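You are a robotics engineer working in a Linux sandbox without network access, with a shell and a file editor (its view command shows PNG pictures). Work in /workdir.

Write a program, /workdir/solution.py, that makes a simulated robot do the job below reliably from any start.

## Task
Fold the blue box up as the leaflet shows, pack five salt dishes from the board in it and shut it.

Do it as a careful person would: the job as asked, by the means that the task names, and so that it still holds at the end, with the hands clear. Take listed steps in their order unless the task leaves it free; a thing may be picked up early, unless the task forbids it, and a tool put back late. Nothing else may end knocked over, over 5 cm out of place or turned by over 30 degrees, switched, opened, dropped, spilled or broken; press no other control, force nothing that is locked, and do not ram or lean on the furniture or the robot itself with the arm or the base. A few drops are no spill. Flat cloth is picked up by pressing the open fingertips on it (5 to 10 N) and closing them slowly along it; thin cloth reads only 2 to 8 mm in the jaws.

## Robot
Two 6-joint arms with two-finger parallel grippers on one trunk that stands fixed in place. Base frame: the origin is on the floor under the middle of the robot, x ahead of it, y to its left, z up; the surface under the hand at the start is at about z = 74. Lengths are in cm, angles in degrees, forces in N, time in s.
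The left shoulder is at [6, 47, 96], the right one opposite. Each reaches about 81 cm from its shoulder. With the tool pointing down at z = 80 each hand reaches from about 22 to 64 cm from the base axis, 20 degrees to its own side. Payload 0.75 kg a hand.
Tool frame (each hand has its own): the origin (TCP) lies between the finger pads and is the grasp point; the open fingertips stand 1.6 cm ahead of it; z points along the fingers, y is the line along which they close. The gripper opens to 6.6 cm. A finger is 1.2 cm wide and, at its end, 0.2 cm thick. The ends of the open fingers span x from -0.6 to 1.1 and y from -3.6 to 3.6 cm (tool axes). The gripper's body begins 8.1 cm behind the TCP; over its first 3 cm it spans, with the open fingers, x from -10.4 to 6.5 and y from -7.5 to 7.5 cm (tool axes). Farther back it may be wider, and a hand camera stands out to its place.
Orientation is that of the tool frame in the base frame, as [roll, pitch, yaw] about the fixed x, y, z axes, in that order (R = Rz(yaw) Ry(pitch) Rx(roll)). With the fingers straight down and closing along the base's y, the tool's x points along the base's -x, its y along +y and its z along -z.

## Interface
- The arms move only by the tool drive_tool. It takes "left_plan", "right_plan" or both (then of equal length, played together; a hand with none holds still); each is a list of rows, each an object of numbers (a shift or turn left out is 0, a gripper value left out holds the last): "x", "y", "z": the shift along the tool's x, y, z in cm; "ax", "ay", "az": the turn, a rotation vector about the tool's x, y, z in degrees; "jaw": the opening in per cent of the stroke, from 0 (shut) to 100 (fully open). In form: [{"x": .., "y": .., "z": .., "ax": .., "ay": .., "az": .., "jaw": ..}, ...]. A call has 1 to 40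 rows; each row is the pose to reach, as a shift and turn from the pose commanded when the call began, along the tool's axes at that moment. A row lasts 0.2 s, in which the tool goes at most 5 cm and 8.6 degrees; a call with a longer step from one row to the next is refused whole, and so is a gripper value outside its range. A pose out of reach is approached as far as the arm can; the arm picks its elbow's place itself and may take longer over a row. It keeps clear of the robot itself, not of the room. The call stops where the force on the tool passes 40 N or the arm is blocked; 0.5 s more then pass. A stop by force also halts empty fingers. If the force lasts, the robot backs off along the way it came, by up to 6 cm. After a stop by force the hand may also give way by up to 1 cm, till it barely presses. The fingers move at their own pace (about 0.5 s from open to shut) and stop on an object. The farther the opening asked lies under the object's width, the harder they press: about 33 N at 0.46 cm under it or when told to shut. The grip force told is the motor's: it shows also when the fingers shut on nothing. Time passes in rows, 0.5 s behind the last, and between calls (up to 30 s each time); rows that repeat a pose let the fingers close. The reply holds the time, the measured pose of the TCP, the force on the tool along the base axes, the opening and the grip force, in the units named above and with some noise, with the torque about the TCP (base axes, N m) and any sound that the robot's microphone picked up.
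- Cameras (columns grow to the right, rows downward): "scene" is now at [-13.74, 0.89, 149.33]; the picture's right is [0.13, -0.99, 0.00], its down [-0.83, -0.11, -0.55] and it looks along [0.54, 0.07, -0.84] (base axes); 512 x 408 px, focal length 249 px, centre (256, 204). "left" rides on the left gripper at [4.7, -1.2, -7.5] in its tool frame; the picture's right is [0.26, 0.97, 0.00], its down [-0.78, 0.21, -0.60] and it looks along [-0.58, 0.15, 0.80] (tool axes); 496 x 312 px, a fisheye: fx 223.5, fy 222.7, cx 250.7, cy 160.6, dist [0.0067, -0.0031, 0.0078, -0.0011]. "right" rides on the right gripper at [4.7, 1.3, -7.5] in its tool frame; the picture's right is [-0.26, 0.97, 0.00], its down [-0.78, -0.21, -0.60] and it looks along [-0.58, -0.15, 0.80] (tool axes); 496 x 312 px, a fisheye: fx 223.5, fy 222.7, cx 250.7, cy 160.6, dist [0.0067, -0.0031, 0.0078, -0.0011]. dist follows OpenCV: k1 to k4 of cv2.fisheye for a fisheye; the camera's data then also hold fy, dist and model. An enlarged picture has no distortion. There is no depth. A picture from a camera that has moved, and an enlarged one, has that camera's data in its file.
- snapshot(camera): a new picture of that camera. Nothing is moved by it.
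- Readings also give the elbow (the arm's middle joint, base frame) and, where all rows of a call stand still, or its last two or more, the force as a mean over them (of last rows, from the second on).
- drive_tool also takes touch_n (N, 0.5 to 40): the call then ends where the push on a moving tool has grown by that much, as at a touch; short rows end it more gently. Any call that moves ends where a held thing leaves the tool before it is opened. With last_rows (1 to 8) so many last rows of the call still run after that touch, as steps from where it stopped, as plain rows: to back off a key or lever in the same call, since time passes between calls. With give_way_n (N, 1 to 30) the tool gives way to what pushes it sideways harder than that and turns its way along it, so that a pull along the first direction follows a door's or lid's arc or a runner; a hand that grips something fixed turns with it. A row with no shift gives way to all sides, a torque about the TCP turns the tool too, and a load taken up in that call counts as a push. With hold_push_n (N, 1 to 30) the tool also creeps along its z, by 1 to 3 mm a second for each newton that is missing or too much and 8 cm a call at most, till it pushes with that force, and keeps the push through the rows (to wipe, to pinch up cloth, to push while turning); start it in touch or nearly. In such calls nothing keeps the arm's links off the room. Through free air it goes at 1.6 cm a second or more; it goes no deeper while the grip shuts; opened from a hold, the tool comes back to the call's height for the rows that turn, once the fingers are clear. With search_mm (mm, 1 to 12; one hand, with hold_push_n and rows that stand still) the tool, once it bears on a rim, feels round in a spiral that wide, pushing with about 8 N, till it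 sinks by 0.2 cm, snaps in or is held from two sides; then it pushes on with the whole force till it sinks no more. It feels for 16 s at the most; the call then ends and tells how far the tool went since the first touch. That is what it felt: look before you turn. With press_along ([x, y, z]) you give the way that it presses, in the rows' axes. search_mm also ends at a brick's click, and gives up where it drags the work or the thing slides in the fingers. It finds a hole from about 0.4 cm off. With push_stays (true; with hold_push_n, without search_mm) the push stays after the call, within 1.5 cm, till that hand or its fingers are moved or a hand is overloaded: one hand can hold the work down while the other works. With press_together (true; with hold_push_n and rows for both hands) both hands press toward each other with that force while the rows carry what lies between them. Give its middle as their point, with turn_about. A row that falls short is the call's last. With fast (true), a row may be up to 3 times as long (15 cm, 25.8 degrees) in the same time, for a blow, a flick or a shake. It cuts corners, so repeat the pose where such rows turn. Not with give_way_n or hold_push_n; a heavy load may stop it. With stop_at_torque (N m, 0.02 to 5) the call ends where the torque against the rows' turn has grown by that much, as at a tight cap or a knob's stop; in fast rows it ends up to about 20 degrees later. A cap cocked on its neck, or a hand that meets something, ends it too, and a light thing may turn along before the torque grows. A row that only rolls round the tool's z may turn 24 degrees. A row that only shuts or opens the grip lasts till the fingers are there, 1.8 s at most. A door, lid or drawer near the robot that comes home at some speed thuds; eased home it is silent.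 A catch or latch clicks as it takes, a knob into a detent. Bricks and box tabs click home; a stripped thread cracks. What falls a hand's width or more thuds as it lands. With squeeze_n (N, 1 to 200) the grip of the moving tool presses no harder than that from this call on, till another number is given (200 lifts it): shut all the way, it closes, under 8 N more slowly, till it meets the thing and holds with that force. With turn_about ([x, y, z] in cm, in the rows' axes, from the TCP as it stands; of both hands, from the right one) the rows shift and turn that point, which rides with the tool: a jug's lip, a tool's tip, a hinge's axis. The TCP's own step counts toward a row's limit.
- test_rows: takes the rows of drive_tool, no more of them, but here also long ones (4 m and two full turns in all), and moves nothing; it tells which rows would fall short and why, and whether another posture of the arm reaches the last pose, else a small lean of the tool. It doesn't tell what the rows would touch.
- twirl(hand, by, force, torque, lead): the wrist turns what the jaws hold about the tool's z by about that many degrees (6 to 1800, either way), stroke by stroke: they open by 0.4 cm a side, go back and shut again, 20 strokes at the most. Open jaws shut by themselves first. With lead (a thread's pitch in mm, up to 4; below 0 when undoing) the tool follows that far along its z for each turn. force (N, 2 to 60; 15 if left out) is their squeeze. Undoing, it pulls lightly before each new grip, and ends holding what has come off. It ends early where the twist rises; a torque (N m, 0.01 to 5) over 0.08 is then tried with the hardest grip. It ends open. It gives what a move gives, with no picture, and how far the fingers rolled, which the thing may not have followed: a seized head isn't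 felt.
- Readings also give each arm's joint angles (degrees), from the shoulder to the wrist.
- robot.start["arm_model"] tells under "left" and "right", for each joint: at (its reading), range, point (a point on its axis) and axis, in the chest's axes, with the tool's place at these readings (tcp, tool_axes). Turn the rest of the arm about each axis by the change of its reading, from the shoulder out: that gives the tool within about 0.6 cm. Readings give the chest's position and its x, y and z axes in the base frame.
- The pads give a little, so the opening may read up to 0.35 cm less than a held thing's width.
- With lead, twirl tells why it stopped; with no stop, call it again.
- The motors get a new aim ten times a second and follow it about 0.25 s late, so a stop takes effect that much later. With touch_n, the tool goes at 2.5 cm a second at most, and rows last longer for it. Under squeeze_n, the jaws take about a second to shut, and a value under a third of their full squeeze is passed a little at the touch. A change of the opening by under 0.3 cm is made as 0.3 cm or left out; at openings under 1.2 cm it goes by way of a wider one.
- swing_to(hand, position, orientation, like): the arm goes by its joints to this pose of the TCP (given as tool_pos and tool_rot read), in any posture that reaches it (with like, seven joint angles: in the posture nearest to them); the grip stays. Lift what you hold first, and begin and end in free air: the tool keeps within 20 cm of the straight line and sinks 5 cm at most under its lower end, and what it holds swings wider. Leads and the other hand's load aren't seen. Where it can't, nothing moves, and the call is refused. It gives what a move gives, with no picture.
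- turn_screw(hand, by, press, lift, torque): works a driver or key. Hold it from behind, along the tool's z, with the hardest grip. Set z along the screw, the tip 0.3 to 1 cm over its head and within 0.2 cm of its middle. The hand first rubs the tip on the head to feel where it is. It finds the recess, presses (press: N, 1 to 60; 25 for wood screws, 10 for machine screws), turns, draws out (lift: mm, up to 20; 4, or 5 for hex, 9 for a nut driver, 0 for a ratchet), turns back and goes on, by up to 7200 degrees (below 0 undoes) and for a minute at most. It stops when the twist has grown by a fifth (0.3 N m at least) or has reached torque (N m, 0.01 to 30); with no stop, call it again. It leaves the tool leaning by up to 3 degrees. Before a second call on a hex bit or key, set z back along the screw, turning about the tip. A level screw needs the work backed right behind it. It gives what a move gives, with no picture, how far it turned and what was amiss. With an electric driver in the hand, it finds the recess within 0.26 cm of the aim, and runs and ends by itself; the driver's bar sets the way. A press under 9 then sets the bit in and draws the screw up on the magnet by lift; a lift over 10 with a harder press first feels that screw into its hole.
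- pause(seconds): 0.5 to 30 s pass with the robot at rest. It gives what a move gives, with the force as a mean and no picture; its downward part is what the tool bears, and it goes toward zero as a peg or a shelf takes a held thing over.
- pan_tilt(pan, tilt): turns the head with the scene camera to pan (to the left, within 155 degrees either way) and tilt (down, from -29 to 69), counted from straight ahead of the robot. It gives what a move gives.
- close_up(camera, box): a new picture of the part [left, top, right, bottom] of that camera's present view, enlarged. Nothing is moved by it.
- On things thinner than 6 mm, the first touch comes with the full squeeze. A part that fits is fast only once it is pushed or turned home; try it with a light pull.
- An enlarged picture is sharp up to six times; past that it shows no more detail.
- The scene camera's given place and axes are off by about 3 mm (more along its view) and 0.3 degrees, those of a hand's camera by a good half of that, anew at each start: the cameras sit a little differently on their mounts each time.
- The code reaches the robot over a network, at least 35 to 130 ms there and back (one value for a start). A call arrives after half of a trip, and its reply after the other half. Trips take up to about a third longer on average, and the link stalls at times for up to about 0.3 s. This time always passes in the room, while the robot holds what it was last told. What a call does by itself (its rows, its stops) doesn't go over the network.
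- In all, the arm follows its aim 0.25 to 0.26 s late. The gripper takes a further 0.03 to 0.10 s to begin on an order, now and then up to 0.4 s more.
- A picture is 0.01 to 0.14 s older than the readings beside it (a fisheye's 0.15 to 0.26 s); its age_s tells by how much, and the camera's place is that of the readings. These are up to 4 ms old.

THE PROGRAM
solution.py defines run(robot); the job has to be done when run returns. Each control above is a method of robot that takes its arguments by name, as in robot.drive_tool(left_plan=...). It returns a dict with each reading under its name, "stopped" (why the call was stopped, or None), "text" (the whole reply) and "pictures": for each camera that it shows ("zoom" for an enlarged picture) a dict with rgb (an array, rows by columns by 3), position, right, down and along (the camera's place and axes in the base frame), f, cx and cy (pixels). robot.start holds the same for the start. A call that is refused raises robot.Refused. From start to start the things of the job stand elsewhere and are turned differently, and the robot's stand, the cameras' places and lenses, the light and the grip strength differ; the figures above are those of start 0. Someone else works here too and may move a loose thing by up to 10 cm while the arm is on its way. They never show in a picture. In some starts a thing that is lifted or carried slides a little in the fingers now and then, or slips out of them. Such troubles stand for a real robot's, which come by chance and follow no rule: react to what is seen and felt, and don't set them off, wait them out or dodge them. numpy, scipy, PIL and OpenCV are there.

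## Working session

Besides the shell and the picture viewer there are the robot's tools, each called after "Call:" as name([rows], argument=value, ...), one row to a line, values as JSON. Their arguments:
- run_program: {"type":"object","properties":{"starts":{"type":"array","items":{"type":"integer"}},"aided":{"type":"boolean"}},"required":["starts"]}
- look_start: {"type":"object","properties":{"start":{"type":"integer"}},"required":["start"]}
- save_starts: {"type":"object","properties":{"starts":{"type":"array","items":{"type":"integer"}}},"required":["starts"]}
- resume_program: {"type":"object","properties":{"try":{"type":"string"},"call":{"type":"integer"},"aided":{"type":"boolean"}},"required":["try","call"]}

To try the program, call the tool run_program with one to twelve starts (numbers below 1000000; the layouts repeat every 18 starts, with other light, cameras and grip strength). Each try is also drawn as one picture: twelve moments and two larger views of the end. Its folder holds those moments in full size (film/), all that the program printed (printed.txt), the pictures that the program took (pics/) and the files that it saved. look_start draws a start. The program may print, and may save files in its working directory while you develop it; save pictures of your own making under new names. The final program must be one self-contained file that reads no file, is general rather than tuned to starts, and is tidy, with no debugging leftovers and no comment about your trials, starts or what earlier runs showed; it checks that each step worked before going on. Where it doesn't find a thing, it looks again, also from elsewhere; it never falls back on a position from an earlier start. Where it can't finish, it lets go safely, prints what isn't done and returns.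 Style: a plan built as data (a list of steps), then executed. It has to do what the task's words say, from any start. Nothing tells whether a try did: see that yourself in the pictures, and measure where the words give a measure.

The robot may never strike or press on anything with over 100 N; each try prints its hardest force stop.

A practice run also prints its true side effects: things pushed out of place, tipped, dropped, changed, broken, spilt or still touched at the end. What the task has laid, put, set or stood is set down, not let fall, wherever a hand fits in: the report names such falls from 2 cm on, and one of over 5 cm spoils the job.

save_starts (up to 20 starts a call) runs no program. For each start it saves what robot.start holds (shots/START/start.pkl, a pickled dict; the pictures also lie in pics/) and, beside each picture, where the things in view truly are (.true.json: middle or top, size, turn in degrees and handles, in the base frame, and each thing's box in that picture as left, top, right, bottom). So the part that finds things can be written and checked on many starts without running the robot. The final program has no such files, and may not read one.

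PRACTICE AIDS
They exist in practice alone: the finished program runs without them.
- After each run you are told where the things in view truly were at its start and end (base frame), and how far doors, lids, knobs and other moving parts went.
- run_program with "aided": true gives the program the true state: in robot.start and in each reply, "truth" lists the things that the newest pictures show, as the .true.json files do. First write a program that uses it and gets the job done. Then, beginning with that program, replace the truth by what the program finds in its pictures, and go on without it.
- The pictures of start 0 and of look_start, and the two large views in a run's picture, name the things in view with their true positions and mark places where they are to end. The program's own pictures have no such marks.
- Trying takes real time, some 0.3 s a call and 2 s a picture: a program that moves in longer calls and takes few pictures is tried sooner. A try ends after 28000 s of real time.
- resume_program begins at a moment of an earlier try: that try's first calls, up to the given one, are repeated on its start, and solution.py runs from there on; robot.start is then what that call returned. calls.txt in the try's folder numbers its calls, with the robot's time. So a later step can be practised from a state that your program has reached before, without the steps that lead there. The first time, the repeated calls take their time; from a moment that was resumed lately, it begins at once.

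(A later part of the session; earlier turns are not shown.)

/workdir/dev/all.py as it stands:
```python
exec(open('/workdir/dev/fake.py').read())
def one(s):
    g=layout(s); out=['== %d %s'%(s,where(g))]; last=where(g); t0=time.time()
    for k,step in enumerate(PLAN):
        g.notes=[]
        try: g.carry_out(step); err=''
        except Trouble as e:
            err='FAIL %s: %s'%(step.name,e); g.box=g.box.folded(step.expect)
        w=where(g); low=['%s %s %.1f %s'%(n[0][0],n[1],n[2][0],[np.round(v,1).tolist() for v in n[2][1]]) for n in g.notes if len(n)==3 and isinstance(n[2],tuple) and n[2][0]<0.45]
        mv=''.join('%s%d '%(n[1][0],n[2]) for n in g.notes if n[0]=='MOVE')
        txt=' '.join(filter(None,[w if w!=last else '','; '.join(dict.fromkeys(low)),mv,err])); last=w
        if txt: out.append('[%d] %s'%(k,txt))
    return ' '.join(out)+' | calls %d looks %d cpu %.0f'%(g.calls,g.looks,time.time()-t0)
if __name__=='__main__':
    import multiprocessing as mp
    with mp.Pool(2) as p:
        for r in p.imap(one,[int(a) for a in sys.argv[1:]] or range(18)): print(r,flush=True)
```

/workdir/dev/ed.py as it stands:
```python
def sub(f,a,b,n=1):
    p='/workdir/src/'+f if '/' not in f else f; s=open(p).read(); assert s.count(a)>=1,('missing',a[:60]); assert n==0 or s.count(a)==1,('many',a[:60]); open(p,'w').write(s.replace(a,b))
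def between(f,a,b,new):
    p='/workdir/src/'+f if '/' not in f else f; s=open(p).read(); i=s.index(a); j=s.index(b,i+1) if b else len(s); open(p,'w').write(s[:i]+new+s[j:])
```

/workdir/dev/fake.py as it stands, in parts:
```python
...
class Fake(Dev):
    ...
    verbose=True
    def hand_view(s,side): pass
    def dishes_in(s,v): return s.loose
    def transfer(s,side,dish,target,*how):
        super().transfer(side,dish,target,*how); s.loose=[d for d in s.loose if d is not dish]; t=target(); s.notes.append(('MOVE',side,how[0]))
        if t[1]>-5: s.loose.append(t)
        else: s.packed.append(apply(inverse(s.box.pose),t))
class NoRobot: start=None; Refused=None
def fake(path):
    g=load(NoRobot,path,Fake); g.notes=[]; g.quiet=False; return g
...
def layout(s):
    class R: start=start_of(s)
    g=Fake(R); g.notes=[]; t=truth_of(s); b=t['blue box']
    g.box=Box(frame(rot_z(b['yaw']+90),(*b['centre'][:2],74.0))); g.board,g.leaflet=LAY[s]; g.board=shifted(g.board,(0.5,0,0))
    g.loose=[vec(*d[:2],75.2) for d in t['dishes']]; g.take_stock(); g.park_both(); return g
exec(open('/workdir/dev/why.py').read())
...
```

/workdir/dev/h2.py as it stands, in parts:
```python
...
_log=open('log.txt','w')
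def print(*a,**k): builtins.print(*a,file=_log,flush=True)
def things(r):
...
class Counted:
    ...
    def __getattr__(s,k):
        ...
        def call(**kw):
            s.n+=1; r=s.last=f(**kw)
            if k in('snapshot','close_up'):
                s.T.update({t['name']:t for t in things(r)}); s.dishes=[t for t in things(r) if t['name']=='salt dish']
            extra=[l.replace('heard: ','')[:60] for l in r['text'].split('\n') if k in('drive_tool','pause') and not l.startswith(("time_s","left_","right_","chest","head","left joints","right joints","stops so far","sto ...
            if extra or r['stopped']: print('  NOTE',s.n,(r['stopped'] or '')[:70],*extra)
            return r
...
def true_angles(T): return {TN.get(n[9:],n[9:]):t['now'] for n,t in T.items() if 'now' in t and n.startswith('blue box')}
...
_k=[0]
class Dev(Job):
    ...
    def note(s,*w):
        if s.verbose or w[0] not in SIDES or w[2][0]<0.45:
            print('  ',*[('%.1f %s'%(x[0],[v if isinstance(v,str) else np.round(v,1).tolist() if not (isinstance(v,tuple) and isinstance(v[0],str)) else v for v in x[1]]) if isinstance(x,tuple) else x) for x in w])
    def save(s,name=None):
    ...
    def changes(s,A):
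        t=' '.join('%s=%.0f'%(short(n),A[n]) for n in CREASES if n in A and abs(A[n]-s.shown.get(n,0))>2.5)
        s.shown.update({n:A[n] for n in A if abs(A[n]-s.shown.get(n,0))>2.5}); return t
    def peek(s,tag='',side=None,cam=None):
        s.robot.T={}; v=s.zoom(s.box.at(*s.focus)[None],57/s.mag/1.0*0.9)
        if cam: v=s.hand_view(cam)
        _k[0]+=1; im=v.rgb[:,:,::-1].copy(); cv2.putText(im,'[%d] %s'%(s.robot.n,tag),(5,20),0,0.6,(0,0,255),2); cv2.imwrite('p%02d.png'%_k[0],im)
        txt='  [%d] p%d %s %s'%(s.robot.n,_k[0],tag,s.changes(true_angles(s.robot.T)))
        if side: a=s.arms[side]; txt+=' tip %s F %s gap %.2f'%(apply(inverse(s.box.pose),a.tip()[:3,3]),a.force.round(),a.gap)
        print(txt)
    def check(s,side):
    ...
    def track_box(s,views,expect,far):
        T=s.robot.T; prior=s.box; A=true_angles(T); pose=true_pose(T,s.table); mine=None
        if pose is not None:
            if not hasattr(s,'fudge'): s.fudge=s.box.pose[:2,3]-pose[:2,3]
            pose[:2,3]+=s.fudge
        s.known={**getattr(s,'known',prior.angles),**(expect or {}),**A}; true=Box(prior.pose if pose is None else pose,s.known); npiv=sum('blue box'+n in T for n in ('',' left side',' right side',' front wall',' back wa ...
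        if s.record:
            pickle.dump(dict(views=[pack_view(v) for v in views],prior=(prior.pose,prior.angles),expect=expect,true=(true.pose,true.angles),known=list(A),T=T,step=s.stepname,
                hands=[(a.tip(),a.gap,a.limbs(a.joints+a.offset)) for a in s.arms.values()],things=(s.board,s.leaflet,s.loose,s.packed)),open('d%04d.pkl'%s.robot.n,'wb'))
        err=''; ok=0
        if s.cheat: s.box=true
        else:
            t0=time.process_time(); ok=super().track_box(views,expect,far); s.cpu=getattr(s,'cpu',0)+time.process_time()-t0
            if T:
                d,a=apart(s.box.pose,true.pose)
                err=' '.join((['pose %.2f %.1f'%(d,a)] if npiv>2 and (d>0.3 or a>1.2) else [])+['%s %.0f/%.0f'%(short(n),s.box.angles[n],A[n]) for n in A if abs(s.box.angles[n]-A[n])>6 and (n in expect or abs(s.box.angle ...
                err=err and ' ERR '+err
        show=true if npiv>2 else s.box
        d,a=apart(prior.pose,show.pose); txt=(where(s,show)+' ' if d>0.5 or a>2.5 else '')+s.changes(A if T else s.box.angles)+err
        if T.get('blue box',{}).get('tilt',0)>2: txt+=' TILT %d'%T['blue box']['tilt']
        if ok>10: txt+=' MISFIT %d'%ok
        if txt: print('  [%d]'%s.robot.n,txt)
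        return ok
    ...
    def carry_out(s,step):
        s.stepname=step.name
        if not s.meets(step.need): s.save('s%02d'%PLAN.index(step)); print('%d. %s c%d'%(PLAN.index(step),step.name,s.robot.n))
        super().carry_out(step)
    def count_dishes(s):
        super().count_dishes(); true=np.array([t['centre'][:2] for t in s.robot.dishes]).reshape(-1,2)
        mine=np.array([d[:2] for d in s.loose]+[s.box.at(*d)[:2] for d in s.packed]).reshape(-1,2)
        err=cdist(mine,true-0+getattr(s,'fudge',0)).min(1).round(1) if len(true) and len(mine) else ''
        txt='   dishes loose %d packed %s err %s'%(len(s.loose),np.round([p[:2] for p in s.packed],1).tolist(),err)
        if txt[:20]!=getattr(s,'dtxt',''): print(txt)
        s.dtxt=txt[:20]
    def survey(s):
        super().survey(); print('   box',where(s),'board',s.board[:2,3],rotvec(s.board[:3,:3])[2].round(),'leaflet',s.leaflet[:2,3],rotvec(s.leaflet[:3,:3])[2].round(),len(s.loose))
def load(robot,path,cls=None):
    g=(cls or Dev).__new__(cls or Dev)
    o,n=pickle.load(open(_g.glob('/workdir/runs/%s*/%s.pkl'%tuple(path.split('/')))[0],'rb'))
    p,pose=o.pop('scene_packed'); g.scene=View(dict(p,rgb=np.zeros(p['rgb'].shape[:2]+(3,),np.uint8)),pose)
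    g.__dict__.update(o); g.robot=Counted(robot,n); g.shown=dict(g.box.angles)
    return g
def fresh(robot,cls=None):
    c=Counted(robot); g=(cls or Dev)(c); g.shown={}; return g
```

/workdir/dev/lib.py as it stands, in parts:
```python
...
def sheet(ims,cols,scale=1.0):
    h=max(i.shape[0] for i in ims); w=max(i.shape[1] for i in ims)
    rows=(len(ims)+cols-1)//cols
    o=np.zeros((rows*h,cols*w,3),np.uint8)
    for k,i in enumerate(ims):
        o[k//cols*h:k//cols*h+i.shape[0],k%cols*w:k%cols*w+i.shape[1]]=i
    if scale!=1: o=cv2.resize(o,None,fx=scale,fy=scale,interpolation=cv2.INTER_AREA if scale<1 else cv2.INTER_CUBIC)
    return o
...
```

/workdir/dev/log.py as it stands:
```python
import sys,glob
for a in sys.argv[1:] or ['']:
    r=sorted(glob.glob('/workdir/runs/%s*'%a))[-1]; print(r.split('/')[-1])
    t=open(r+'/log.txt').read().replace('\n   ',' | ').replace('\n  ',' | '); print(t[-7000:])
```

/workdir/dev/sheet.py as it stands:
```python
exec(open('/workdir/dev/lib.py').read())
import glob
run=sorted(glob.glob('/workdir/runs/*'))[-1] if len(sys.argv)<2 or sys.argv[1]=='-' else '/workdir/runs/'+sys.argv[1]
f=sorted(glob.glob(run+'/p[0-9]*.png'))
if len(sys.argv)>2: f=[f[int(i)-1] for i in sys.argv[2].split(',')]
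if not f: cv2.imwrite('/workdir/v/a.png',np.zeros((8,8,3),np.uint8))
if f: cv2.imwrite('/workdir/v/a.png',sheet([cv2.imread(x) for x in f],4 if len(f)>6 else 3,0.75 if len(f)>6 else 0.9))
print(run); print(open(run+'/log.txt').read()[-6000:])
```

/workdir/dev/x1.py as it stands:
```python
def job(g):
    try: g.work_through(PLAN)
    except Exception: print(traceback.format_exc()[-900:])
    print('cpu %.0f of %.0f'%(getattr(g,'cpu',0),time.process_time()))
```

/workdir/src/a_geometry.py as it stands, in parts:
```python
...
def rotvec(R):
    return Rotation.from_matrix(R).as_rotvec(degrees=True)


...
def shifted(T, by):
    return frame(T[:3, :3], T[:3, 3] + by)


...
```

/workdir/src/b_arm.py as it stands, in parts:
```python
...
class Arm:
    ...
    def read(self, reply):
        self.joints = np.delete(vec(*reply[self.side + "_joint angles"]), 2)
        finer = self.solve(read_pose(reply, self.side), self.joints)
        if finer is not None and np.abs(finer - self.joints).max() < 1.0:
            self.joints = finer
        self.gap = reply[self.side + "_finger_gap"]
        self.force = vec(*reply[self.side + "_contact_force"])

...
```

```bash
cd /workdir && cat > /tmp/e.py <<'E'
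exec(open('/workdir/dev/ed.py').read())
sub('/workdir/dev/fake.py','''    def hand_view(s,side): pass
''','''    def hand_view(s,side): pass
    def zoom(s,*a): pass
    def push_board(s,side,purpose):
        B=s.board; sh=getattr(s,purpose)()
        def fb(v,t,a):
            d=sh*[n for n in s.notes if n[1]=='pushing'][-1][2][1][0]; s.loose=[x+d for x in s.loose]; s.notes.append(('MOVE','board',round(np.linalg.norm(d)))); return shifted(B,d)
        h2.find_board=fb; super().push_board(side,purpose)
''')
sub('/workdir/dev/fake.py',"g.loose=[vec(*d[:2],75.2)","g.clutter=pickle.load(open('/workdir/dev/clutter.pkl','rb'))[s]; g.loose=[vec(*d[:2],75.2)")
sub('/workdir/dev/all.py',"mv=''.join('%s%d '%(n[1][0],n[2]) for n in g.notes if n[0]=='MOVE')","mv=''.join('%s%d '%(n[1][0],n[2]) for n in g.notes if n[0]=='MOVE' and (n[1]=='board' or n[2]>34))")
sub('/workdir/dev/all.py',"' | calls %d looks %d cpu %.0f'%(g.calls,g.looks,time.time()-t0)","''")
sub('/workdir/dev/all.py',"'%s %s %.1f %s'%(n[0][0],n[1],n[2][0],[np.round(v,1).tolist() for v in n[2][1]])","'%s %s %.1f'%(n[0][0],n[1],n[2][0])")
E
python3 /tmp/e.py; export OMP_NUM_THREADS=1 OPENBLAS_NUM_THREADS=1; time python3 dev/all.py 2>&1 | tail -30
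```

```text
         ~~~~~~~~~~~^^^^^^
  File "<string>", line 24, in carry_out
  File "/workdir/src/i_plan.py", line 84, in carry_out
    if self.meets(step.need):
       ~~~~~~~~~~^^^^^^^^^^^
  File "/workdir/src/i_plan.py", line 66, in meets
    return all(low <= self.measure(name) <= high for name, (low, high) in need.items())
  File "/workdir/src/i_plan.py", line 66, in <genexpr>
    return all(low <= self.measure(name) <= high for name, (low, high) in need.items())
                      ~~~~~~~~~~~~^^^^^^
  File "/workdir/src/i_plan.py", line 63, in measure
    return len(self.packed) if name == "dishes" else np.linalg.norm(getattr(self, name)())
                                                                    ~~~~~~~~~~~~~~~~~~~^^
  File "/workdir/src/f_survey.py", line 95, in board_back
    return self.board_travel(-unit(self.pushed), np.linalg.norm(self.pushed))
           ~~~~~~~~~~~~~~~~~^^^^^^^^^^^^^^^^^^^^^^^^^^^^^^^^^^^^^^^^^^^^^^^^^
  File "/workdir/src/f_survey.py", line 84, in board_travel
    lengths = np.arange(0, min(wished / (normal @ toward), 9.0), 0.25)
ValueError: arange: cannot compute length
"""

The above exception was the direct cause of the following exception:

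Traceback (most recent call last):
  File "/workdir/dev/all.py", line 17, in <module>
    for r in p.imap(one,[int(a) for a in sys.argv[1:]] or range(18)): print(r,flush=True)
             ~~~~~~^^^^^^^^^^^^^^^^^^^^^^^^^^^^^^^^^^^^^^^^^^^^^^^^^
ValueError: arange: cannot compute length
real	0m17.237s
user	0m31.632s
sys	0m0.228s
```

```bash
cd /workdir && cat > /tmp/e.py <<'E'
exec(open('/workdir/dev/ed.py').read())
sub('f_survey.py','min(wished / (normal @ toward), 9.0)','min(wished / max(normal @ toward, 0.7), 9.0)')
E
python3 /tmp/e.py; export OMP_NUM_THREADS=1 OPENBLAS_NUM_THREADS=1; time python3 dev/all.py 2>&1 | tail -30
```

```text
== 0 (29.3 -13.0 -12) [1] (34.0 -17.0 -12) [3] (35.0 -17.0 2) [10] (35.8 -14.0 8) [15] r bend 0.2 [16] (35.5 -13.5 -88)
== 1 (31.0 -17.6 9) [1] (34.0 -17.0 9) [10] (35.8 -15.0 8) [16] (35.5 -13.5 -88) [22] l put 0.4
== 2 (36.1 -12.8 14) [1] (34.0 -17.0 14) [3] (35.0 -17.0 2) [10] (35.8 -15.0 8) [16] (35.5 -13.5 -88) [19] r41 
== 3 (32.8 -27.5 19) [0] b8  [1] (33.0 -18.5 19) [3] (35.0 -17.0 2) [16] (35.5 -13.5 -88) [25] b8 
== 4 (42.7 -26.0 13) [0] b8  [1] (34.0 -19.0 13) [3] (35.0 -17.0 2) [16] (35.5 -13.5 -88) [25] b7 
== 5 (34.4 -12.7 21) [1] (34.0 -17.0 21) [3] (35.0 -17.0 2) [10] (35.8 -15.0 8) [16] (35.5 -13.5 -88)
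== 6 (30.4 -13.4 -2) [1] (34.0 -17.0 -2) [10] (35.8 -16.5 8) [16] (35.5 -13.5 -88)
== 7 (38.5 -24.3 -15) [0] b3  [1] (34.0 -17.0 -15) [3] (35.0 -17.0 2) [16] (35.5 -13.5 -88) [20] r41  [25] b3 
== 8 (35.4 -13.8 4) [1] (34.0 -17.0 4) [10] (35.8 -15.0 8) [16] (35.5 -13.5 -88) [19] r take 0.4
== 9 (32.1 -18.4 -25) [0] b3  [3] (34.5 -17.0 2) [16] (35.5 -13.5 -88) [20] r41  [25] b3 
== 10 (33.1 -27.0 -20) [0] b5  [1] (33.0 -20.0 -20) [3] (35.0 -19.5 -2) [10] l pin 0.4 [12] l holder 0.4 [16] (35.5 -13.5 -88) [25] b4 
== 11 (37.2 -20.8 -8) [1] (34.0 -17.0 -8) [3] (35.0 -17.0 2) [16] (35.5 -13.5 -88) [22] l put 0.4
== 12 (34.4 -23.1 -29) [0] b3  [1] (34.0 -19.0 -29) [3] (35.0 -17.0 2) [4] l overbend 0.2 [16] (35.5 -13.5 -88) [25] b3 
== 13 (32.9 -14.4 28) [1] (34.0 -17.0 28) [3] (34.5 -17.0 2) [10] (34.8 -14.0 8) [16] (35.5 -13.5 -88)
== 14 (39.1 -23.1 -7) [0] b4  [1] (34.0 -17.0 -7) [3] (35.0 -17.0 2) [16] (35.5 -13.5 -88) [20] r41  [25] b4 
== 15 (37.0 -18.2 -15) [1] (34.0 -18.0 -15) [3] (35.0 -17.5 2) [10] (35.8 -15.0 8) [16] (35.5 -13.5 -88)
== 16 (32.9 -14.2 -13) [1] (33.5 -17.0 -13) [3] (33.0 -16.5 -2) [10] (33.8 -11.0 0) l pin 0.3 [15] (35.8 -15.0 8) [16] (35.5 -13.5 -88) [20] r41 
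== 17 (32.8 -13.0 -15) [1] (34.0 -17.0 -15) [3] (35.0 -17.0 2) [10] (35.8 -15.0 8) [16] (35.5 -13.5 -88) [19] l take 0.4 [20] l take 0.4 [21] l take 0.4
real	1m28.582s
user	2m52.912s
sys	0m0.127s
```

```bash
cd /workdir && cat > /tmp/e.py <<'E'
exec(open('/workdir/dev/ed.py').read())
H='/workdir/dev/h2.py'
sub(H,"def print(*a,**k): builtins.print(*a,file=_log,flush=True)","""_det=open('detail.txt','w')
def detail(*a): builtins.print(*a,file=_det,flush=True)
def print(*a,**k): builtins.print(*a,file=_log,flush=True); detail(*a)""")
sub(H,"""        txt='  [%d] p%d %s %s'%(s.robot.n,_k[0],tag,s.changes(true_angles(s.robot.T)))
""","""        shown,s.shown=s.shown,getattr(s,'dshown',{}); txt='  [%d] p%d %s %s'%(s.robot.n,_k[0],tag,s.changes(true_angles(s.robot.T))); s.dshown,s.shown=s.shown,shown
        if s.robot.T.get('blue box',{}).get('tilt',0)>2: txt+=' TILT %d'%s.robot.T['blue box']['tilt']
""")
sub(H,"""a.force.round(),a.gap)
        print(txt)""","""a.force.round(),a.gap)
        (detail if tag=='held' else print)(txt)""")
sub(H,"'p%02d.png'","'p%03d.png'")
sub(H,"""        if s.verbose or w[0] not in SIDES or w[2][0]<0.45:
            print('  ',""","""        if 1:
            (print if s.verbose or w[0] not in SIDES+('calibrated','landed') or w[0] in SIDES and w[2][0]<0.35 else detail)('  ',""")
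sub(H,"(d>0.3 or a>1.2)","(d>0.5 or a>1.5)")
sub(H,"                err=err and ' ERR '+err\n","                key=re.sub(r'[-\\d./ ]','',err); err=' ERR '+err if err and key!=getattr(s,'errkey','') else ''; s.errkey=key\n")
sub(H,"print('%d. %s c%d'%(PLAN.index(step),step.name,s.robot.n))","print('%d.%s c%d'%(PLAN.index(step),step.action[0],s.robot.n))")
sub(H,"(r['stopped'] or '')[:70]","re.sub(r'stopped in row (\\d+) \\((\\w)\\w+ hand\\): the (\\w+).*',r'r\\1 \\2 \\3',r['stopped'] or '')[:40]")
sub(H,"'   dishes loose %d packed %s err %s'%(len(s.loose),np.round([p[:2] for p in s.packed],1).tolist(),err)","'   dishes %d+%d %s'%(len(s.loose),len(s.packed),'err %.1f'%max(err) if len(err) and max(err)>0.6 else '')")
sub(H,"    def survey(s):","""    def push_board(s,*a):
        w=getattr(s,a[1])(); super().push_board(*a); t=s.robot.T.get('board',{}); print('   wished',w[:2].round(1),'board',s.board[:2,3].round(1),rotvec(s.board[:3,:3])[2].round(),'true',t.get('centre','')[:2],t.get('yaw'))
    def survey(s):""")
sub('/workdir/dev/log.py',"print(t[-7000:])","import re; t=re.sub(r'Not done: ([^;]*);.*',r'ND \\1',t); t=re.sub(r' +',' ',t).replace('\\n',' '); print(t if len(t)<3000 else t[:2400]+' ...... '+t[-500:])")
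sub('/workdir/dev/log.py',"for a in sys.argv[1:] or ['']:\n    r=sorted(glob.glob('/workdir/runs/%s*'%a))[-1]; print","for r in [r for a in sys.argv[1:] or [sorted(glob.glob('/workdir/runs/*'))[-1].split('/')[-1][:3]] for r in sorted(glob.glob('/workdir/runs/'+(a if '_' in a else a+'*')))]:\n    print")
sub('/workdir/dev/sheet.py',"f=[f[int(i)-1] for i in sys.argv[2].split(',')]","f=[run+'/p%03d.png'%int(i) for i in sys.argv[2].split(',')]")
sub('/workdir/dev/sheet.py',"print(run); print(open(run+'/log.txt').read()[-6000:])","print(run)")
E
python3 /tmp/e.py; cat > dev/full.py <<'E'
import sys; sys.path.insert(0,'/workdir/dev')
from h2 import *
exec(open('/workdir/dev/x1.py').read())
def run(robot):
    g=fresh(robot); g.held=True
    job(g)
E
cp dev/full.py solution.py; python3 dev/all.py 3
```

```text
multiprocessing.pool.RemoteTraceback: 
"""
Traceback (most recent call last):
  File "/workdir/dev/all.py", line 6, in one
    try: g.carry_out(step); err=''
         ~~~~~~~~~~~^^^^^^
  File "<string>", line 24, in carry_out
  File "/workdir/src/i_plan.py", line 88, in carry_out
    getattr(self, step.action[0])(*step.action[1:])
    ~~~~~~~~~~~~~~~~~~~~~~~~~~~~~^^^^^^^^^^^^^^^^^^
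  File "<string>", line 32, in push_board
  File "/workdir/dev/h2.py", line 95, in push_board
    w=getattr(s,a[1])(); super().push_board(*a); t=s.robot.T.get('board',{}); print('   wished',w[:2].round(1),'board',s.board[:2,3].round(1),rotvec(s.board[:3,:3])[2].round(),'true',t.get('centre','')[:2],t.get('yaw'))
                                                   ^^^^^^^^^
AttributeError: type object 'R' has no attribute 'T'
"""

The above exception was the direct cause of the following exception:

Traceback (most recent call last):
  File "/workdir/dev/all.py", line 17, in <module>
    for r in p.imap(one,[int(a) for a in sys.argv[1:]] or range(18)): print(r,flush=True)
             ~~~~~~^^^^^^^^^^^^^^^^^^^^^^^^^^^^^^^^^^^^^^^^^^^^^^^^^
AttributeError: type object 'R' has no attribute 'T'
```

Call:
run_program(starts=[16,4,0,21,28,13], aided=true)

```text
start 16: the program ran to its end; ended at 312 s after 185 calls; force stops 16, the hardest at 54 N; side effects: none; picture: runs/090_start16/film.png
truly, at the start (base frame, cm): blue box middle [32.9, -14.2, 74.1], turned -103.0 degrees; salt dish middle [33.7, 20.9, 76.4], turned -93.0 degrees; blue box inside top [33.1, -14.3, 74.3], turned -103.0 degrees; salt dish middle [41.7, 20.5, 76.4], turned -93.0 degrees; salt dish middle [45.3, 12.7, 76.4], turned -93.0 degrees; salt dish middle [37.3, 13.1, 76.4], turned -93.0 degrees; salt dish middle [49.7, 20.0, 76.4], turned -93.0 degrees; board middle [41.5, 16.7, 74.6], turned -93.0 degrees; blue box front wall middle [25.0, -12.4, 74.1], turned to -0.0 degrees (shut 90.0, open 0.0); blue box left front ear middle [28.2, 2.3, 74.1], turned to 0.0 degrees (shut 90.0, open 0.0); blue box wall top middle [22.8, -11.9, 74.1], turned to -0.0 degrees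 (shut 90.0, open 0.0); blue box inner wall middle [20.6, -11.4, 74.1], turned to 0.0 degrees (shut 90.0, open 0.0); blue box left side middle [36.3, 0.5, 74.1], turned to 0.0 degrees (shut 90.0, open 0.0); blue box back wall middle [40.9, -16.0, 74.1], turned to -0.0 degrees (shut 90.0, open 0.0); blue box left back ear middle [44.1, -1.3, 74.1], turned to 0.0 degrees (shut 90.0, open 0.0); blue box right front ear middle [21.6, -27.1, 74.1], turned to 0.0 degrees (shut 90.0, open 0.0)
truly, at the end (base frame, cm): blue box middle [34.8, -17.2, 74.1], turned -103.0 degrees; salt dish middle [33.7, 20.9, 76.4], turned -93.0 degrees; blue box inside top [35.0, -17.2, 74.3], turned -103.0 degrees; salt dish middle [41.7, 20.5, 76.4], turned -93.0 degrees; salt dish middle [45.3, 12.7, 76.4], turned -93.0 degrees; salt dish middle [37.3, 13.1, 76.4], turned -93.0 degrees; salt dish middle [49.7, 20.0, 76.4], turned -93.0 degrees; blue box right back ear middle [39.2, -33.7, 74.2], turned to 0.5 degrees (shut 90.0, open 0.0); orange t-shirt middle [56.4, 48.2, 77.2], its own corners (two of the hem, then the upper outer ends) [[55.9, 56.1, 74.1], [56.9, 48.9, 74.1], [46.6, 43.2, 74.1], [64.1, 53.7, 74.1]], the middle of its top edge [54.2, 39.8, 74.5], 21% lying open; blue box right lid wing middle [47.2, -34.6, 74.2], turned to 0.1 degrees (shut 90.0, open 0.0); blue box right side middle [31.4, -31.9, 74.2], turned to 0.3 degrees (shut 90.0, open 0.0); blue box right front ear middle [23.4, -30.0, 74.2], turned to 0.3 degrees (shut 90.0, open 0.0); blue box back wall middle [42.7, -19.0, 74.2], turned to 0.0 degrees (shut 90.0, open 0.0); blue box lid middle [50.1, -20.8, 74.2], turned to -0.0 degrees (shut 90.0, open 0.0); board middle [41.5, 16.7, 74.6], turned -93.0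 degrees; blue box lid flap middle [57.1, -22.4, 74.2], turned to -0.0 degrees (shut 90.0, open 0.0)
truly, parts that move: blue box front wall turns from 90 (shut) to 0 (open) degrees: -0 at the start, -0 to 0.3 on the way, 0.1 at the end; blue box left front ear turns from 90 (shut) to 0 (open) degrees: 0 at the start, 0 to 0.3 on the way, 0.3 at the end; blue box wall top turns from 90 (shut) to 0 (open) degrees: -0 at the start, -0 to -0 on the way, -0 at the end; blue box inner wall turns from 90 (shut) to 0 (open) degrees: 0 at the start, 0 to 0 on the way, -0 at the end; blue box left side turns from 90 (shut) to 0 (open) degrees: 0 at the start, 0 to 0.3 on the way, 0.3 at the end; blue box back wall turns from 90 (shut) to 0 (open) degrees: -0 at the start, -0 to 0.2 on the way, 0 at the end; blue box left back ear turns from 90 (shut) to 0 (open) degrees: 0 at the start, 0 to 0.4 on the way, 0.4 at the end; blue box right front ear turns from 90 (shut) to 0 (open) degrees: 0 at the start, 0 to 0.3 on the way, 0.3 at the end

start 4: the program ran to its end; ended at 262 s after 158 calls; force stops 0; side effects: dish board was pushed out of place; picture: runs/090_start4/film.png
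truly, at the start (base frame, cm): blue box middle [42.7, -26.0, 74.1], turned -77.0 degrees; salt dish middle [62.4, 6.3, 76.4], turned -91.0 degrees; blue box inside top [42.9, -25.9, 74.3], turned -77.0 degrees; salt dish middle [46.4, 6.6, 76.4], turned -91.0 degrees; salt dish middle [58.2, -1.2, 76.4], turned -91.0 degrees; salt dish middle [54.4, 6.4, 76.4], turned -91.0 degrees; salt dish middle [50.2, -1.1, 76.4], turned -91.0 degrees; blue box left front ear middle [31.4, -13.1, 74.1], turned to 0.0 degrees (shut 90.0, open 0.0); blue box left side middle [39.4, -11.2, 74.1], turned to 0.0 degrees (shut 90.0, open 0.0); blue box wall top middle [32.6, -28.3, 74.1], turned to -0.0 degrees (shut 90.0, open 0.0); blue box front wall middle [34.8, -27.8, 74.1], turned to -0.0 degrees (shut 90.0, open 0.0); blue box inner wall middle [30.4, -28.8, 74.1], turned to 0.0 degrees (shut 90.0, open 0.0); blue box left back ear middle [47.2, -9.5, 74.1], turned to 0.0 degrees (shut 90.0, open 0.0); blue box back wall middle [50.7, -24.2, 74.1], turned to -0.0 degrees (shut 90.0, open 0.0); blue box left lid wing middle [55.2, -8.7, 74.1], turned to 0.0 degrees (shut 90.0, open 0.0); blue box right front ear middle [38.0, -42.5, 74.1], turned to 0.0 degrees (shut 90.0, open 0.0)
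truly, at the end (base frame, cm): blue box middle [35.2, -20.7, 74.1], turned -77.0 degrees; salt dish middle [63.0, 13.0, 76.4], turned -92.0 degrees; blue box inside top [35.4, -20.7, 74.3], turned -77.0 degrees; salt dish middle [47.0, 13.5, 76.4], turned -92.0 degrees; salt dish middle [58.7, 5.5, 76.4], turned -92.0 degrees; salt dish middle [55.0, 13.2, 76.4], turned -92.0 degrees; salt dish middle [50.8, 5.8, 76.4], turned -92.0 degrees; blue box right front ear middle [30.7, -37.3, 74.2], turned to -0.0 degrees (shut 90.0, open 0.0); blue box right side middle [38.7, -35.5, 74.2], turned to 0.0 degrees (shut 90.0, open 0.0); blue box right back ear middle [46.6, -33.6, 74.2], turned to 0.1 degrees (shut 90.0, open 0.0); blue box right lid wing middle [54.0, -30.8, 74.2], turned to 0.0 degrees (shut 90.0, open 0.0); blue box front wall middle [27.3, -22.6, 74.2], turned to 0.2 degrees (shut 90.0, open 0.0); blue box wall top middle [25.1, -23.2, 74.2], turned to -0.0 degrees (shut 90.0, open 0.0); blue box inner wall middle [22.9, -23.7, 74.2], turned to -0.0 degrees (shut 90.0, open 0.0); blue box back wall middle [43.1, -18.9, 74.2], turned to 0.0 degrees (shut 90.0, open 0.0); orange t-shirt middle [66.4, 33.2, 77.2], its own corners (two of the hem, then the upper outer ends) [[65.9, 41.1, 74.1], [66.9, 33.9, 74.1], [56.6, 28.2, 74.1], [74.1, 38.7, 74.1]], the middle of its top edge [64.2, 24.8, 74.5], 21% lying open
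truly, parts that move: blue box left front ear turns from 90 (shut) to 0 (open) degrees: 0 at the start, 0 to 0 on the way, 0 at the end; blue box left side turns from 90 (shut) to 0 (open) degrees: 0 at the start, 0 to 0.1 on the way, 0.1 at the end; blue box wall top turns from 90 (shut) to 0 (open) degrees: -0 at the start, -0 to -0 on the way, -0 at the end; blue box front wall turns from 90 (shut) to 0 (open) degrees: -0 at the start, -0 to 0.3 on the way, 0.2 at the end; blue box inner wall turns from 90 (shut) to 0 (open) degrees: 0 at the start, 0 to 0 on the way, -0 at the end; blue box left back ear turns from 90 (shut) to 0 (open) degrees: 0 at the start, 0 to 0.1 on the way, 0.1 at the end; blue box back wall turns from 90 (shut) to 0 (open) degrees: -0 at the start, -0 to 0.1 on the way, 0 at the end; blue box left lid wing turns from 90 (shut) to 0 (open) degrees: 0 at the start, 0 to 0 on the way, 0 at the end

start 0: the program ran to its end; ended at 295 s after 183 calls; force stops 16, the hardest at 58 N; side effects: none; picture: runs/090_start0/film.png
truly, at the start (base frame, cm): blue box middle [29.3, -13.0, 74.1], turned -102.0 degrees; salt dish middle [41.1, 11.5, 76.4], turned -103.0 degrees; blue box inside top [29.5, -13.1, 74.3], turned -102.0 degrees; salt dish middle [31.0, 21.6, 76.4], turned -103.0 degrees; salt dish middle [46.6, 18.1, 76.4], turned -103.0 degrees; salt dish middle [33.3, 13.3, 76.4], turned -103.0 degrees; salt dish middle [38.8, 19.8, 76.4], turned -103.0 degrees; board middle [38.0, 16.1, 74.6], turned -103.0 degrees; blue box left side middle [32.3, 1.8, 74.1], turned to 0.0 degrees (shut 90.0, open 0.0); blue box left front ear middle [24.3, 3.4, 74.1], turned to 0.0 degrees (shut 90.0, open 0.0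); blue box left back ear middle [40.2, 0.1, 74.1], turned to 0.0 degrees (shut 90.0, open 0.0); blue box front wall middle [21.3, -11.4, 74.1], turned to -0.0 degrees (shut 90.0, open 0.0); blue box wall top middle [19.1, -10.9, 74.1], turned to -0.0 degrees (shut 90.0, open 0.0); blue box inner wall middle [16.9, -10.5, 74.1], turned to -0.0 degrees (shut 90.0, open 0.0); blue box back wall middle [37.2, -14.7, 74.1], turned to -0.0 degrees (shut 90.0, open 0.0); blue box left lid wing middle [47.8, -2.5, 74.1], turned to 0.0 degrees (shut 90.0, open 0.0)
truly, at the end (base frame, cm): blue box middle [32.6, -15.7, 74.1], turned -104.0 degrees; salt dish middle [41.1, 11.5, 76.4], turned -103.0 degrees; blue box inside top [32.7, -15.8, 74.3], turned -104.0 degrees; salt dish middle [31.0, 21.6, 76.4], turned -103.0 degrees; salt dish middle [46.6, 18.1, 76.4], turned -103.0 degrees; salt dish middle [33.3, 13.3, 76.4], turned -103.0 degrees; salt dish middle [38.8, 19.8, 76.4], turned -103.0 degrees; blue box right back ear middle [36.8, -32.3, 74.2], turned to 0.4 degrees (shut 90.0, open 0.0); orange t-shirt middle [56.4, 43.2, 77.2], its own corners (two of the hem, then the upper outer ends) [[55.9, 51.1, 74.1], [56.8, 43.9, 74.1], [46.6, 38.3, 74.1], [64.1, 48.7, 74.1]], the middle of its top edge [54.2, 34.8, 74.5], 21% lying open; blue box right lid wing middle [44.8, -33.2, 74.2], turned to 0.0 degrees (shut 90.0, open 0.0); blue box right side middle [29.0, -30.4, 74.2], turned to 0.2 degrees (shut 90.0, open 0.0); blue box right front ear middle [21.0, -28.5, 74.2], turned to 0.3 degrees (shut 90.0, open 0.0); blue box back wall middle [40.5, -17.6, 74.2], turned to 0.0 degrees (shut 90.0, open 0.0); blue box lid middle [47.8, -19.4, 74.2], turned to -0.0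 degrees (shut 90.0, open 0.0); board middle [38.0, 16.1, 74.6], turned -103.0 degrees; blue box lid flap middle [54.8, -21.1, 74.1], turned to 0.0 degrees (shut 90.0, open 0.0)
truly, parts that move: blue box left side turns from 90 (shut) to 0 (open) degrees: 0 at the start, 0 to 0.2 on the way, 0.2 at the end; blue box left front ear turns from 90 (shut) to 0 (open) degrees: 0 at the start, 0 to 0.2 on the way, 0.2 at the end; blue box left back ear turns from 90 (shut) to 0 (open) degrees: 0 at the start, 0 to 0.1 on the way, 0.1 at the end; blue box front wall turns from 90 (shut) to 0 (open) degrees: -0 at the start, -0 to 0.3 on the way, 0.3 at the end; blue box wall top turns from 90 (shut) to 0 (open) degrees: -0 at the start, -0 to -0 on the way, -0 at the end; blue box inner wall turns from 90 (shut) to 0 (open) degrees: -0 at the start, -0 to -0 on the way, -0 at the end; blue box back wall turns from 90 (shut) to 0 (open) degrees: -0 at the start, -0 to 0.2 on the way, 0 at the end; blue box left lid wing turns from 90 (shut) to 0 (open) degrees: 0 at the start, 0 to 0 on the way, 0 at the end

start 21: the program ran to its end; ended at 115 s after 57 calls; force stops 0; side effects: none; picture: runs/090_start21/film.png
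truly, at the start (base frame, cm): blue box middle [32.8, -27.5, 74.1], turned -71.0 degrees; salt dish middle [31.7, 6.1, 76.4], turned 66.0 degrees; blue box inside top [32.9, -27.4, 74.3], turned -71.0 degrees; salt dish middle [45.8, 8.2, 76.4], turned 66.0 degrees; salt dish middle [46.4, -0.4, 76.4], turned 66.0 degrees; salt dish middle [38.4, 11.4, 76.4], turned 66.0 degrees; salt dish middle [39.1, 2.9, 76.4], turned 66.0 degrees; board middle [40.6, 6.3, 74.6], turned 66.0 degrees; blue box left back ear middle [35.6, -10.6, 74.1], turned to 0.0 degrees (shut 90.0, open 0.0); blue box left lid wing middle [43.4, -9.0, 74.1], turned to 0.0 degrees (shut 90.0, open 0.0); blue box back wall middle [40.5, -24.9, 74.1], turned to -0.0 degrees (shut 90.0, open 0.0); blue box left side middle [27.9, -13.2, 74.1], turned to 0.0 degrees (shut 90.0, open 0.0); blue box front wall middle [25.1, -30.1, 74.1], turned to -0.0 degrees (shut 90.0, open 0.0); blue box lid middle [47.7, -22.4, 74.1], turned to -0.0 degrees (shut 90.0, open 0.0); blue box wall top middle [22.9, -30.8, 74.1], turned to -0.0 degrees (shut 90.0, open 0.0); blue box left front ear middle [20.1, -15.8, 74.1], turned to 0.0 degrees (shut 90.0, open 0.0)
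truly, at the end (base frame, cm): blue box middle [32.8, -27.5, 74.1], turned -71.0 degrees; salt dish middle [32.4, 6.9, 76.4], turned 64.0 degrees; blue box inside top [32.9, -27.4, 74.3], turned -71.0 degrees; salt dish middle [46.5, 8.5, 76.4], turned 64.0 degrees; salt dish middle [46.8, -0.1, 76.4], turned 64.0 degrees; salt dish middle [39.4, 12.0, 76.4], turned 64.0 degrees; salt dish middle [39.6, 3.4, 76.4], turned 64.0 degrees; blue box right side middle [37.6, -41.8, 74.1], turned to 0.0 degrees (shut 90.0, open 0.0); blue box right front ear middle [29.8, -44.4, 74.1], turned to 0.0 degrees (shut 90.0, open 0.0); blue box right back ear middle [45.2, -39.2, 74.1], turned to 0.0 degrees (shut 90.0, open 0.0); blue box right lid wing middle [52.4, -35.7, 74.1], turned to 0.0 degrees (shut 90.0, open 0.0); blue box front wall middle [25.1, -30.1, 74.1], turned to -0.0 degrees (shut 90.0, open 0.0); blue box wall top middle [22.9, -30.8, 74.1], turned to -0.0 degrees (shut 90.0, open 0.0); orange t-shirt middle [56.4, 33.2, 77.2], its own corners (two of the hem, then the upper outer ends) [[55.9, 41.1, 74.1], [56.8, 33.9, 74.1], [46.6, 28.3, 74.1], [64.1, 38.7, 74.1]], the middle of its top edge [54.2, 24.8, 74.5], 21% lying open; blue box inner wall middle [20.8, -31.5, 74.1], turned to 0.0 degrees (shut 90.0, open 0.0); blue box back wall middle [40.5, -24.9, 74.1], turned to -0.0 degrees (shut 90.0, open 0.0)
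truly, parts that move: blue box left back ear turns from 90 (shut) to 0 (open) degrees: 0 at the start, 0 to 0 on the way, 0 at the end; blue box left lid wing turns from 90 (shut) to 0 (open) degrees: 0 at the start, 0 to 0 on the way, 0 at the end; blue box back wall turns from 90 (shut) to 0 (open) degrees: -0 at the start, -0 to -0 on the way, -0 at the end; blue box left side turns from 90 (shut) to 0 (open) degrees: 0 at the start, 0 to 0 on the way, 0 at the end; blue box front wall turns from 90 (shut) to 0 (open) degrees: -0 at the start, -0 to -0 on the way, -0 at the end; blue box lid turns from 90 (shut) to 0 (open) degrees: -0 at the start, -0 to -0 on the way, -0 at the end; blue box wall top turns from 90 (shut) to 0 (open) degrees: -0 at the start, -0 to -0 on the way, -0 at the end; blue box left front ear turns from 90 (shut) to 0 (open) degrees: 0 at the start, 0 to 0 on the way, 0 at the end

start 28: the program ran to its end; ended at 329 s after 193 calls; force stops 15, the hardest at 53 N; side effects: dish board was pushed out of place; picture: runs/090_start28/film.png
truly, at the start (base frame, cm): blue box middle [33.1, -27.0, 74.1], turned -110.0 degrees; salt dish middle [38.9, 6.9, 76.4], turned -3.0 degrees; blue box inside top [33.2, -27.1, 74.3], turned -110.0 degrees; salt dish middle [38.5, -1.1, 76.4], turned -3.0 degrees; salt dish middle [46.7, 10.5, 76.4], turned -3.0 degrees; salt dish middle [39.3, 14.9, 76.4], turned -3.0 degrees; salt dish middle [46.3, 2.5, 76.4], turned -3.0 degrees; blue box back wall middle [40.7, -29.8, 74.1], turned to -0.0 degrees (shut 90.0, open 0.0); board middle [42.7, 6.7, 74.6], turned -3.0 degrees; blue box left back ear middle [45.7, -15.5, 74.1], turned to 0.0 degrees (shut 90.0, open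 0.0); blue box lid middle [47.9, -32.3, 74.1], turned to -0.0 degrees (shut 90.0, open 0.0); blue box left side middle [38.2, -12.8, 74.1], turned to 0.0 degrees (shut 90.0, open 0.0); blue box front wall middle [25.4, -24.3, 74.1], turned to -0.0 degrees (shut 90.0, open 0.0); blue box left lid wing middle [52.9, -19.1, 74.1], turned to 0.0 degrees (shut 90.0, open 0.0); blue box wall top middle [23.3, -23.5, 74.1], turned to -0.0 degrees (shut 90.0, open 0.0); blue box left front ear middle [30.4, -10.0, 74.1], turned to 0.0 degrees (shut 90.0, open 0.0)
truly, at the end (base frame, cm): blue box middle [32.9, -19.3, 74.1], turned -111.0 degrees; salt dish middle [39.3, 12.8, 76.4], turned -4.0 degrees; blue box inside top [33.1, -19.4, 74.3], turned -111.0 degrees; salt dish middle [38.8, 4.9, 76.4], turned -4.0 degrees; salt dish middle [47.2, 16.2, 76.4], turned -4.0 degrees; salt dish middle [39.9, 20.8, 76.4], turned -4.0 degrees; salt dish middle [46.6, 8.3, 76.4], turned -4.0 degrees; blue box right back ear middle [35.1, -36.3, 74.2], turned to 0.5 degrees (shut 90.0, open 0.0); blue box right lid wing middle [42.9, -38.2, 74.2], turned to 0.1 degrees (shut 90.0, open 0.0); blue box right side middle [27.6, -33.4, 74.2], turned to 0.3 degrees (shut 90.0, open 0.0); orange t-shirt middle [56.4, 33.2, 77.2], its own corners (two of the hem, then the upper outer ends) [[55.9, 41.1, 74.1], [56.9, 33.9, 74.1], [46.6, 28.2, 74.1], [64.1, 38.7, 74.1]], the middle of its top edge [54.2, 24.8, 74.5], 20% lying open; blue box right front ear middle [19.9, -30.5, 74.2], turned to 0.3 degrees (shut 90.0, open 0.0); blue box lid middle [47.6, -24.9, 74.2], turned to -0.0 degrees (shut 90.0, open 0.0); blue box back wall middle [40.5, -22.2, 74.2], turned to 0.0 degrees (shut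 90.0, open 0.0); blue box lid flap middle [54.3, -27.4, 74.2], turned to 0.0 degrees (shut 90.0, open 0.0); blue box front wall middle [25.3, -16.4, 74.2], turned to 0.2 degrees (shut 90.0, open 0.0)
truly, parts that move: blue box back wall turns from 90 (shut) to 0 (open) degrees: -0 at the start, -0 to 0.1 on the way, 0 at the end; blue box left back ear turns from 90 (shut) to 0 (open) degrees: 0 at the start, 0 to 0.5 on the way, 0.5 at the end; blue box lid turns from 90 (shut) to 0 (open) degrees: -0 at the start, -0.1 to -0 on the way, -0 at the end; blue box left side turns from 90 (shut) to 0 (open) degrees: 0 at the start, 0 to 0.4 on the way, 0.4 at the end; blue box front wall turns from 90 (shut) to 0 (open) degrees: -0 at the start, -0 to 0.4 on the way, 0.2 at the end; blue box left lid wing turns from 90 (shut) to 0 (open) degrees: 0 at the start, 0 to 0 on the way, 0 at the end; blue box wall top turns from 90 (shut) to 0 (open) degrees: -0 at the start, -0 to -0 on the way, 0 at the end; blue box left front ear turns from 90 (shut) to 0 (open) degrees: 0 at the start, 0 to 0.3 on the way, 0.3 at the end

start 13: the program ran to its end; ended at 922 s after 464 calls; force stops 1, the hardest at 40 N; side effects: none; picture: runs/090_start13/film.png
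truly, at the start (base frame, cm): blue box middle [32.9, -14.4, 74.1], turned -62.0 degrees; salt dish middle [43.1, 25.3, 76.4], turned -86.0 degrees; blue box inside top [33.1, -14.3, 74.3], turned -62.0 degrees; salt dish middle [51.1, 25.9, 76.4], turned -86.0 degrees; salt dish middle [39.7, 17.5, 76.4], turned -86.0 degrees; salt dish middle [47.6, 18.0, 76.4], turned -86.0 degrees; salt dish middle [35.2, 24.8, 76.4], turned -86.0 degrees; blue box back wall middle [40.1, -10.6, 74.1], turned to -0.0 degrees (shut 90.0, open 0.0); blue box left side middle [25.8, -1.1, 74.1], turned to 0.0 degrees (shut 90.0, open 0.0); blue box left back ear middle [32.9, 2.7, 74.1], turned to 0.0 degrees (shut 90.0, open 0.0); blue box lid middle [46.8, -7.0, 74.1], turned to -0.0 degrees (shut 90.0, open 0.0); blue box front wall middle [25.7, -18.2, 74.1], turned to -0.0 degrees (shut 90.0, open 0.0); blue box left lid wing middle [40.4, 5.6, 74.1], turned to 0.0 degrees (shut 90.0, open 0.0); blue box wall top middle [23.7, -19.3, 74.1], turned to -0.0 degrees (shut 90.0, open 0.0); blue box left front ear middle [18.5, -5.0, 74.1], turned to 0.0 degrees (shut 90.0, open 0.0); blue box inner wall middle [21.8, -20.4, 74.1], turned to 0.0 degrees (shut 90.0, open 0.0)
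truly, at the end (base frame, cm): blue box middle [26.1, -12.6, 74.1], turned -97.0 degrees; salt dish middle [43.1, 25.3, 76.4], turned -86.0 degrees; blue box inside top [26.3, -12.7, 74.3], turned -97.0 degrees; salt dish middle [51.1, 25.9, 76.4], turned -86.0 degrees; salt dish middle [39.7, 17.5, 76.4], turned -86.0 degrees; salt dish middle [47.6, 18.0, 76.4], turned -86.0 degrees; salt dish middle [35.2, 24.8, 76.4], turned -86.0 degrees; blue box right lid wing middle [38.2, -28.2, 80.3], turned to 19.4 degrees (shut 90.0, open 0.0); orange t-shirt middle [56.4, 48.2, 77.2], its own corners (two of the hem, then the upper outer ends) [[55.9, 56.1, 74.1], [56.9, 48.9, 74.1], [46.6, 43.2, 74.1], [64.1, 53.7, 74.1]], the middle of its top edge [54.2, 39.8, 74.5], 21% lying open; blue box right back ear middle [30.7, -24.1, 76.0], turned to 89.3 degrees (shut 90.0, open 0.0); blue box right side middle [24.6, -25.6, 76.1], turned to 91.8 degrees (shut 90.0, open 0.0); board middle [43.4, 21.6, 74.6], turned -86.0 degrees; blue box lid flap middle [45.6, -14.9, 84.1], turned to 1.5 degrees (shut 90.0, open 0.0); blue box lid middle [39.9, -14.3, 79.8], turned to 0.7 degrees (shut 90.0, open 0.0); blue box back wall middle [33.8, -13.5, 75.3], turned to 35.8 degrees (shut 90.0, open 0.0); blue box wall top middle [20.3, -12.0, 78.1], turned to 80.0 degrees (shut 90.0, open 0.0)
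truly, parts that move: blue box back wall turns from 90 (shut) to 0 (open) degrees: -0 at the start, -0.5 to 72 on the way, 35.8 at the end; blue box left side turns from 90 (shut) to 0 (open) degrees: 0 at the start, 0 to 158 on the way, 91.1 at the end; blue box left back ear turns from 90 (shut) to 0 (open) degrees: 0 at the start, -70.8 to 148.9 on the way, 88 at the end; blue box lid turns from 90 (shut) to 0 (open) degrees: -0 at the start, -0.1 to 0.7 on the way, 0.7 at the end; blue box front wall turns from 90 (shut) to 0 (open) degrees: -0 at the start, -0 to 90.9 on the way, 89.3 at the end; blue box left lid wing turns from 90 (shut) to 0 (open) degrees: 0 at the start, 0 to 12.5 on the way, 0.9 at the end; blue box wall top turns from 90 (shut) to 0 (open) degrees: -0 at the start, -1 to 99.1 on the way, 80 at the end; blue box left front ear turns from 90 (shut) to 0 (open) degrees: 0 at the start, -70.8 to 147.7 on the way, 89.5 at the end
```

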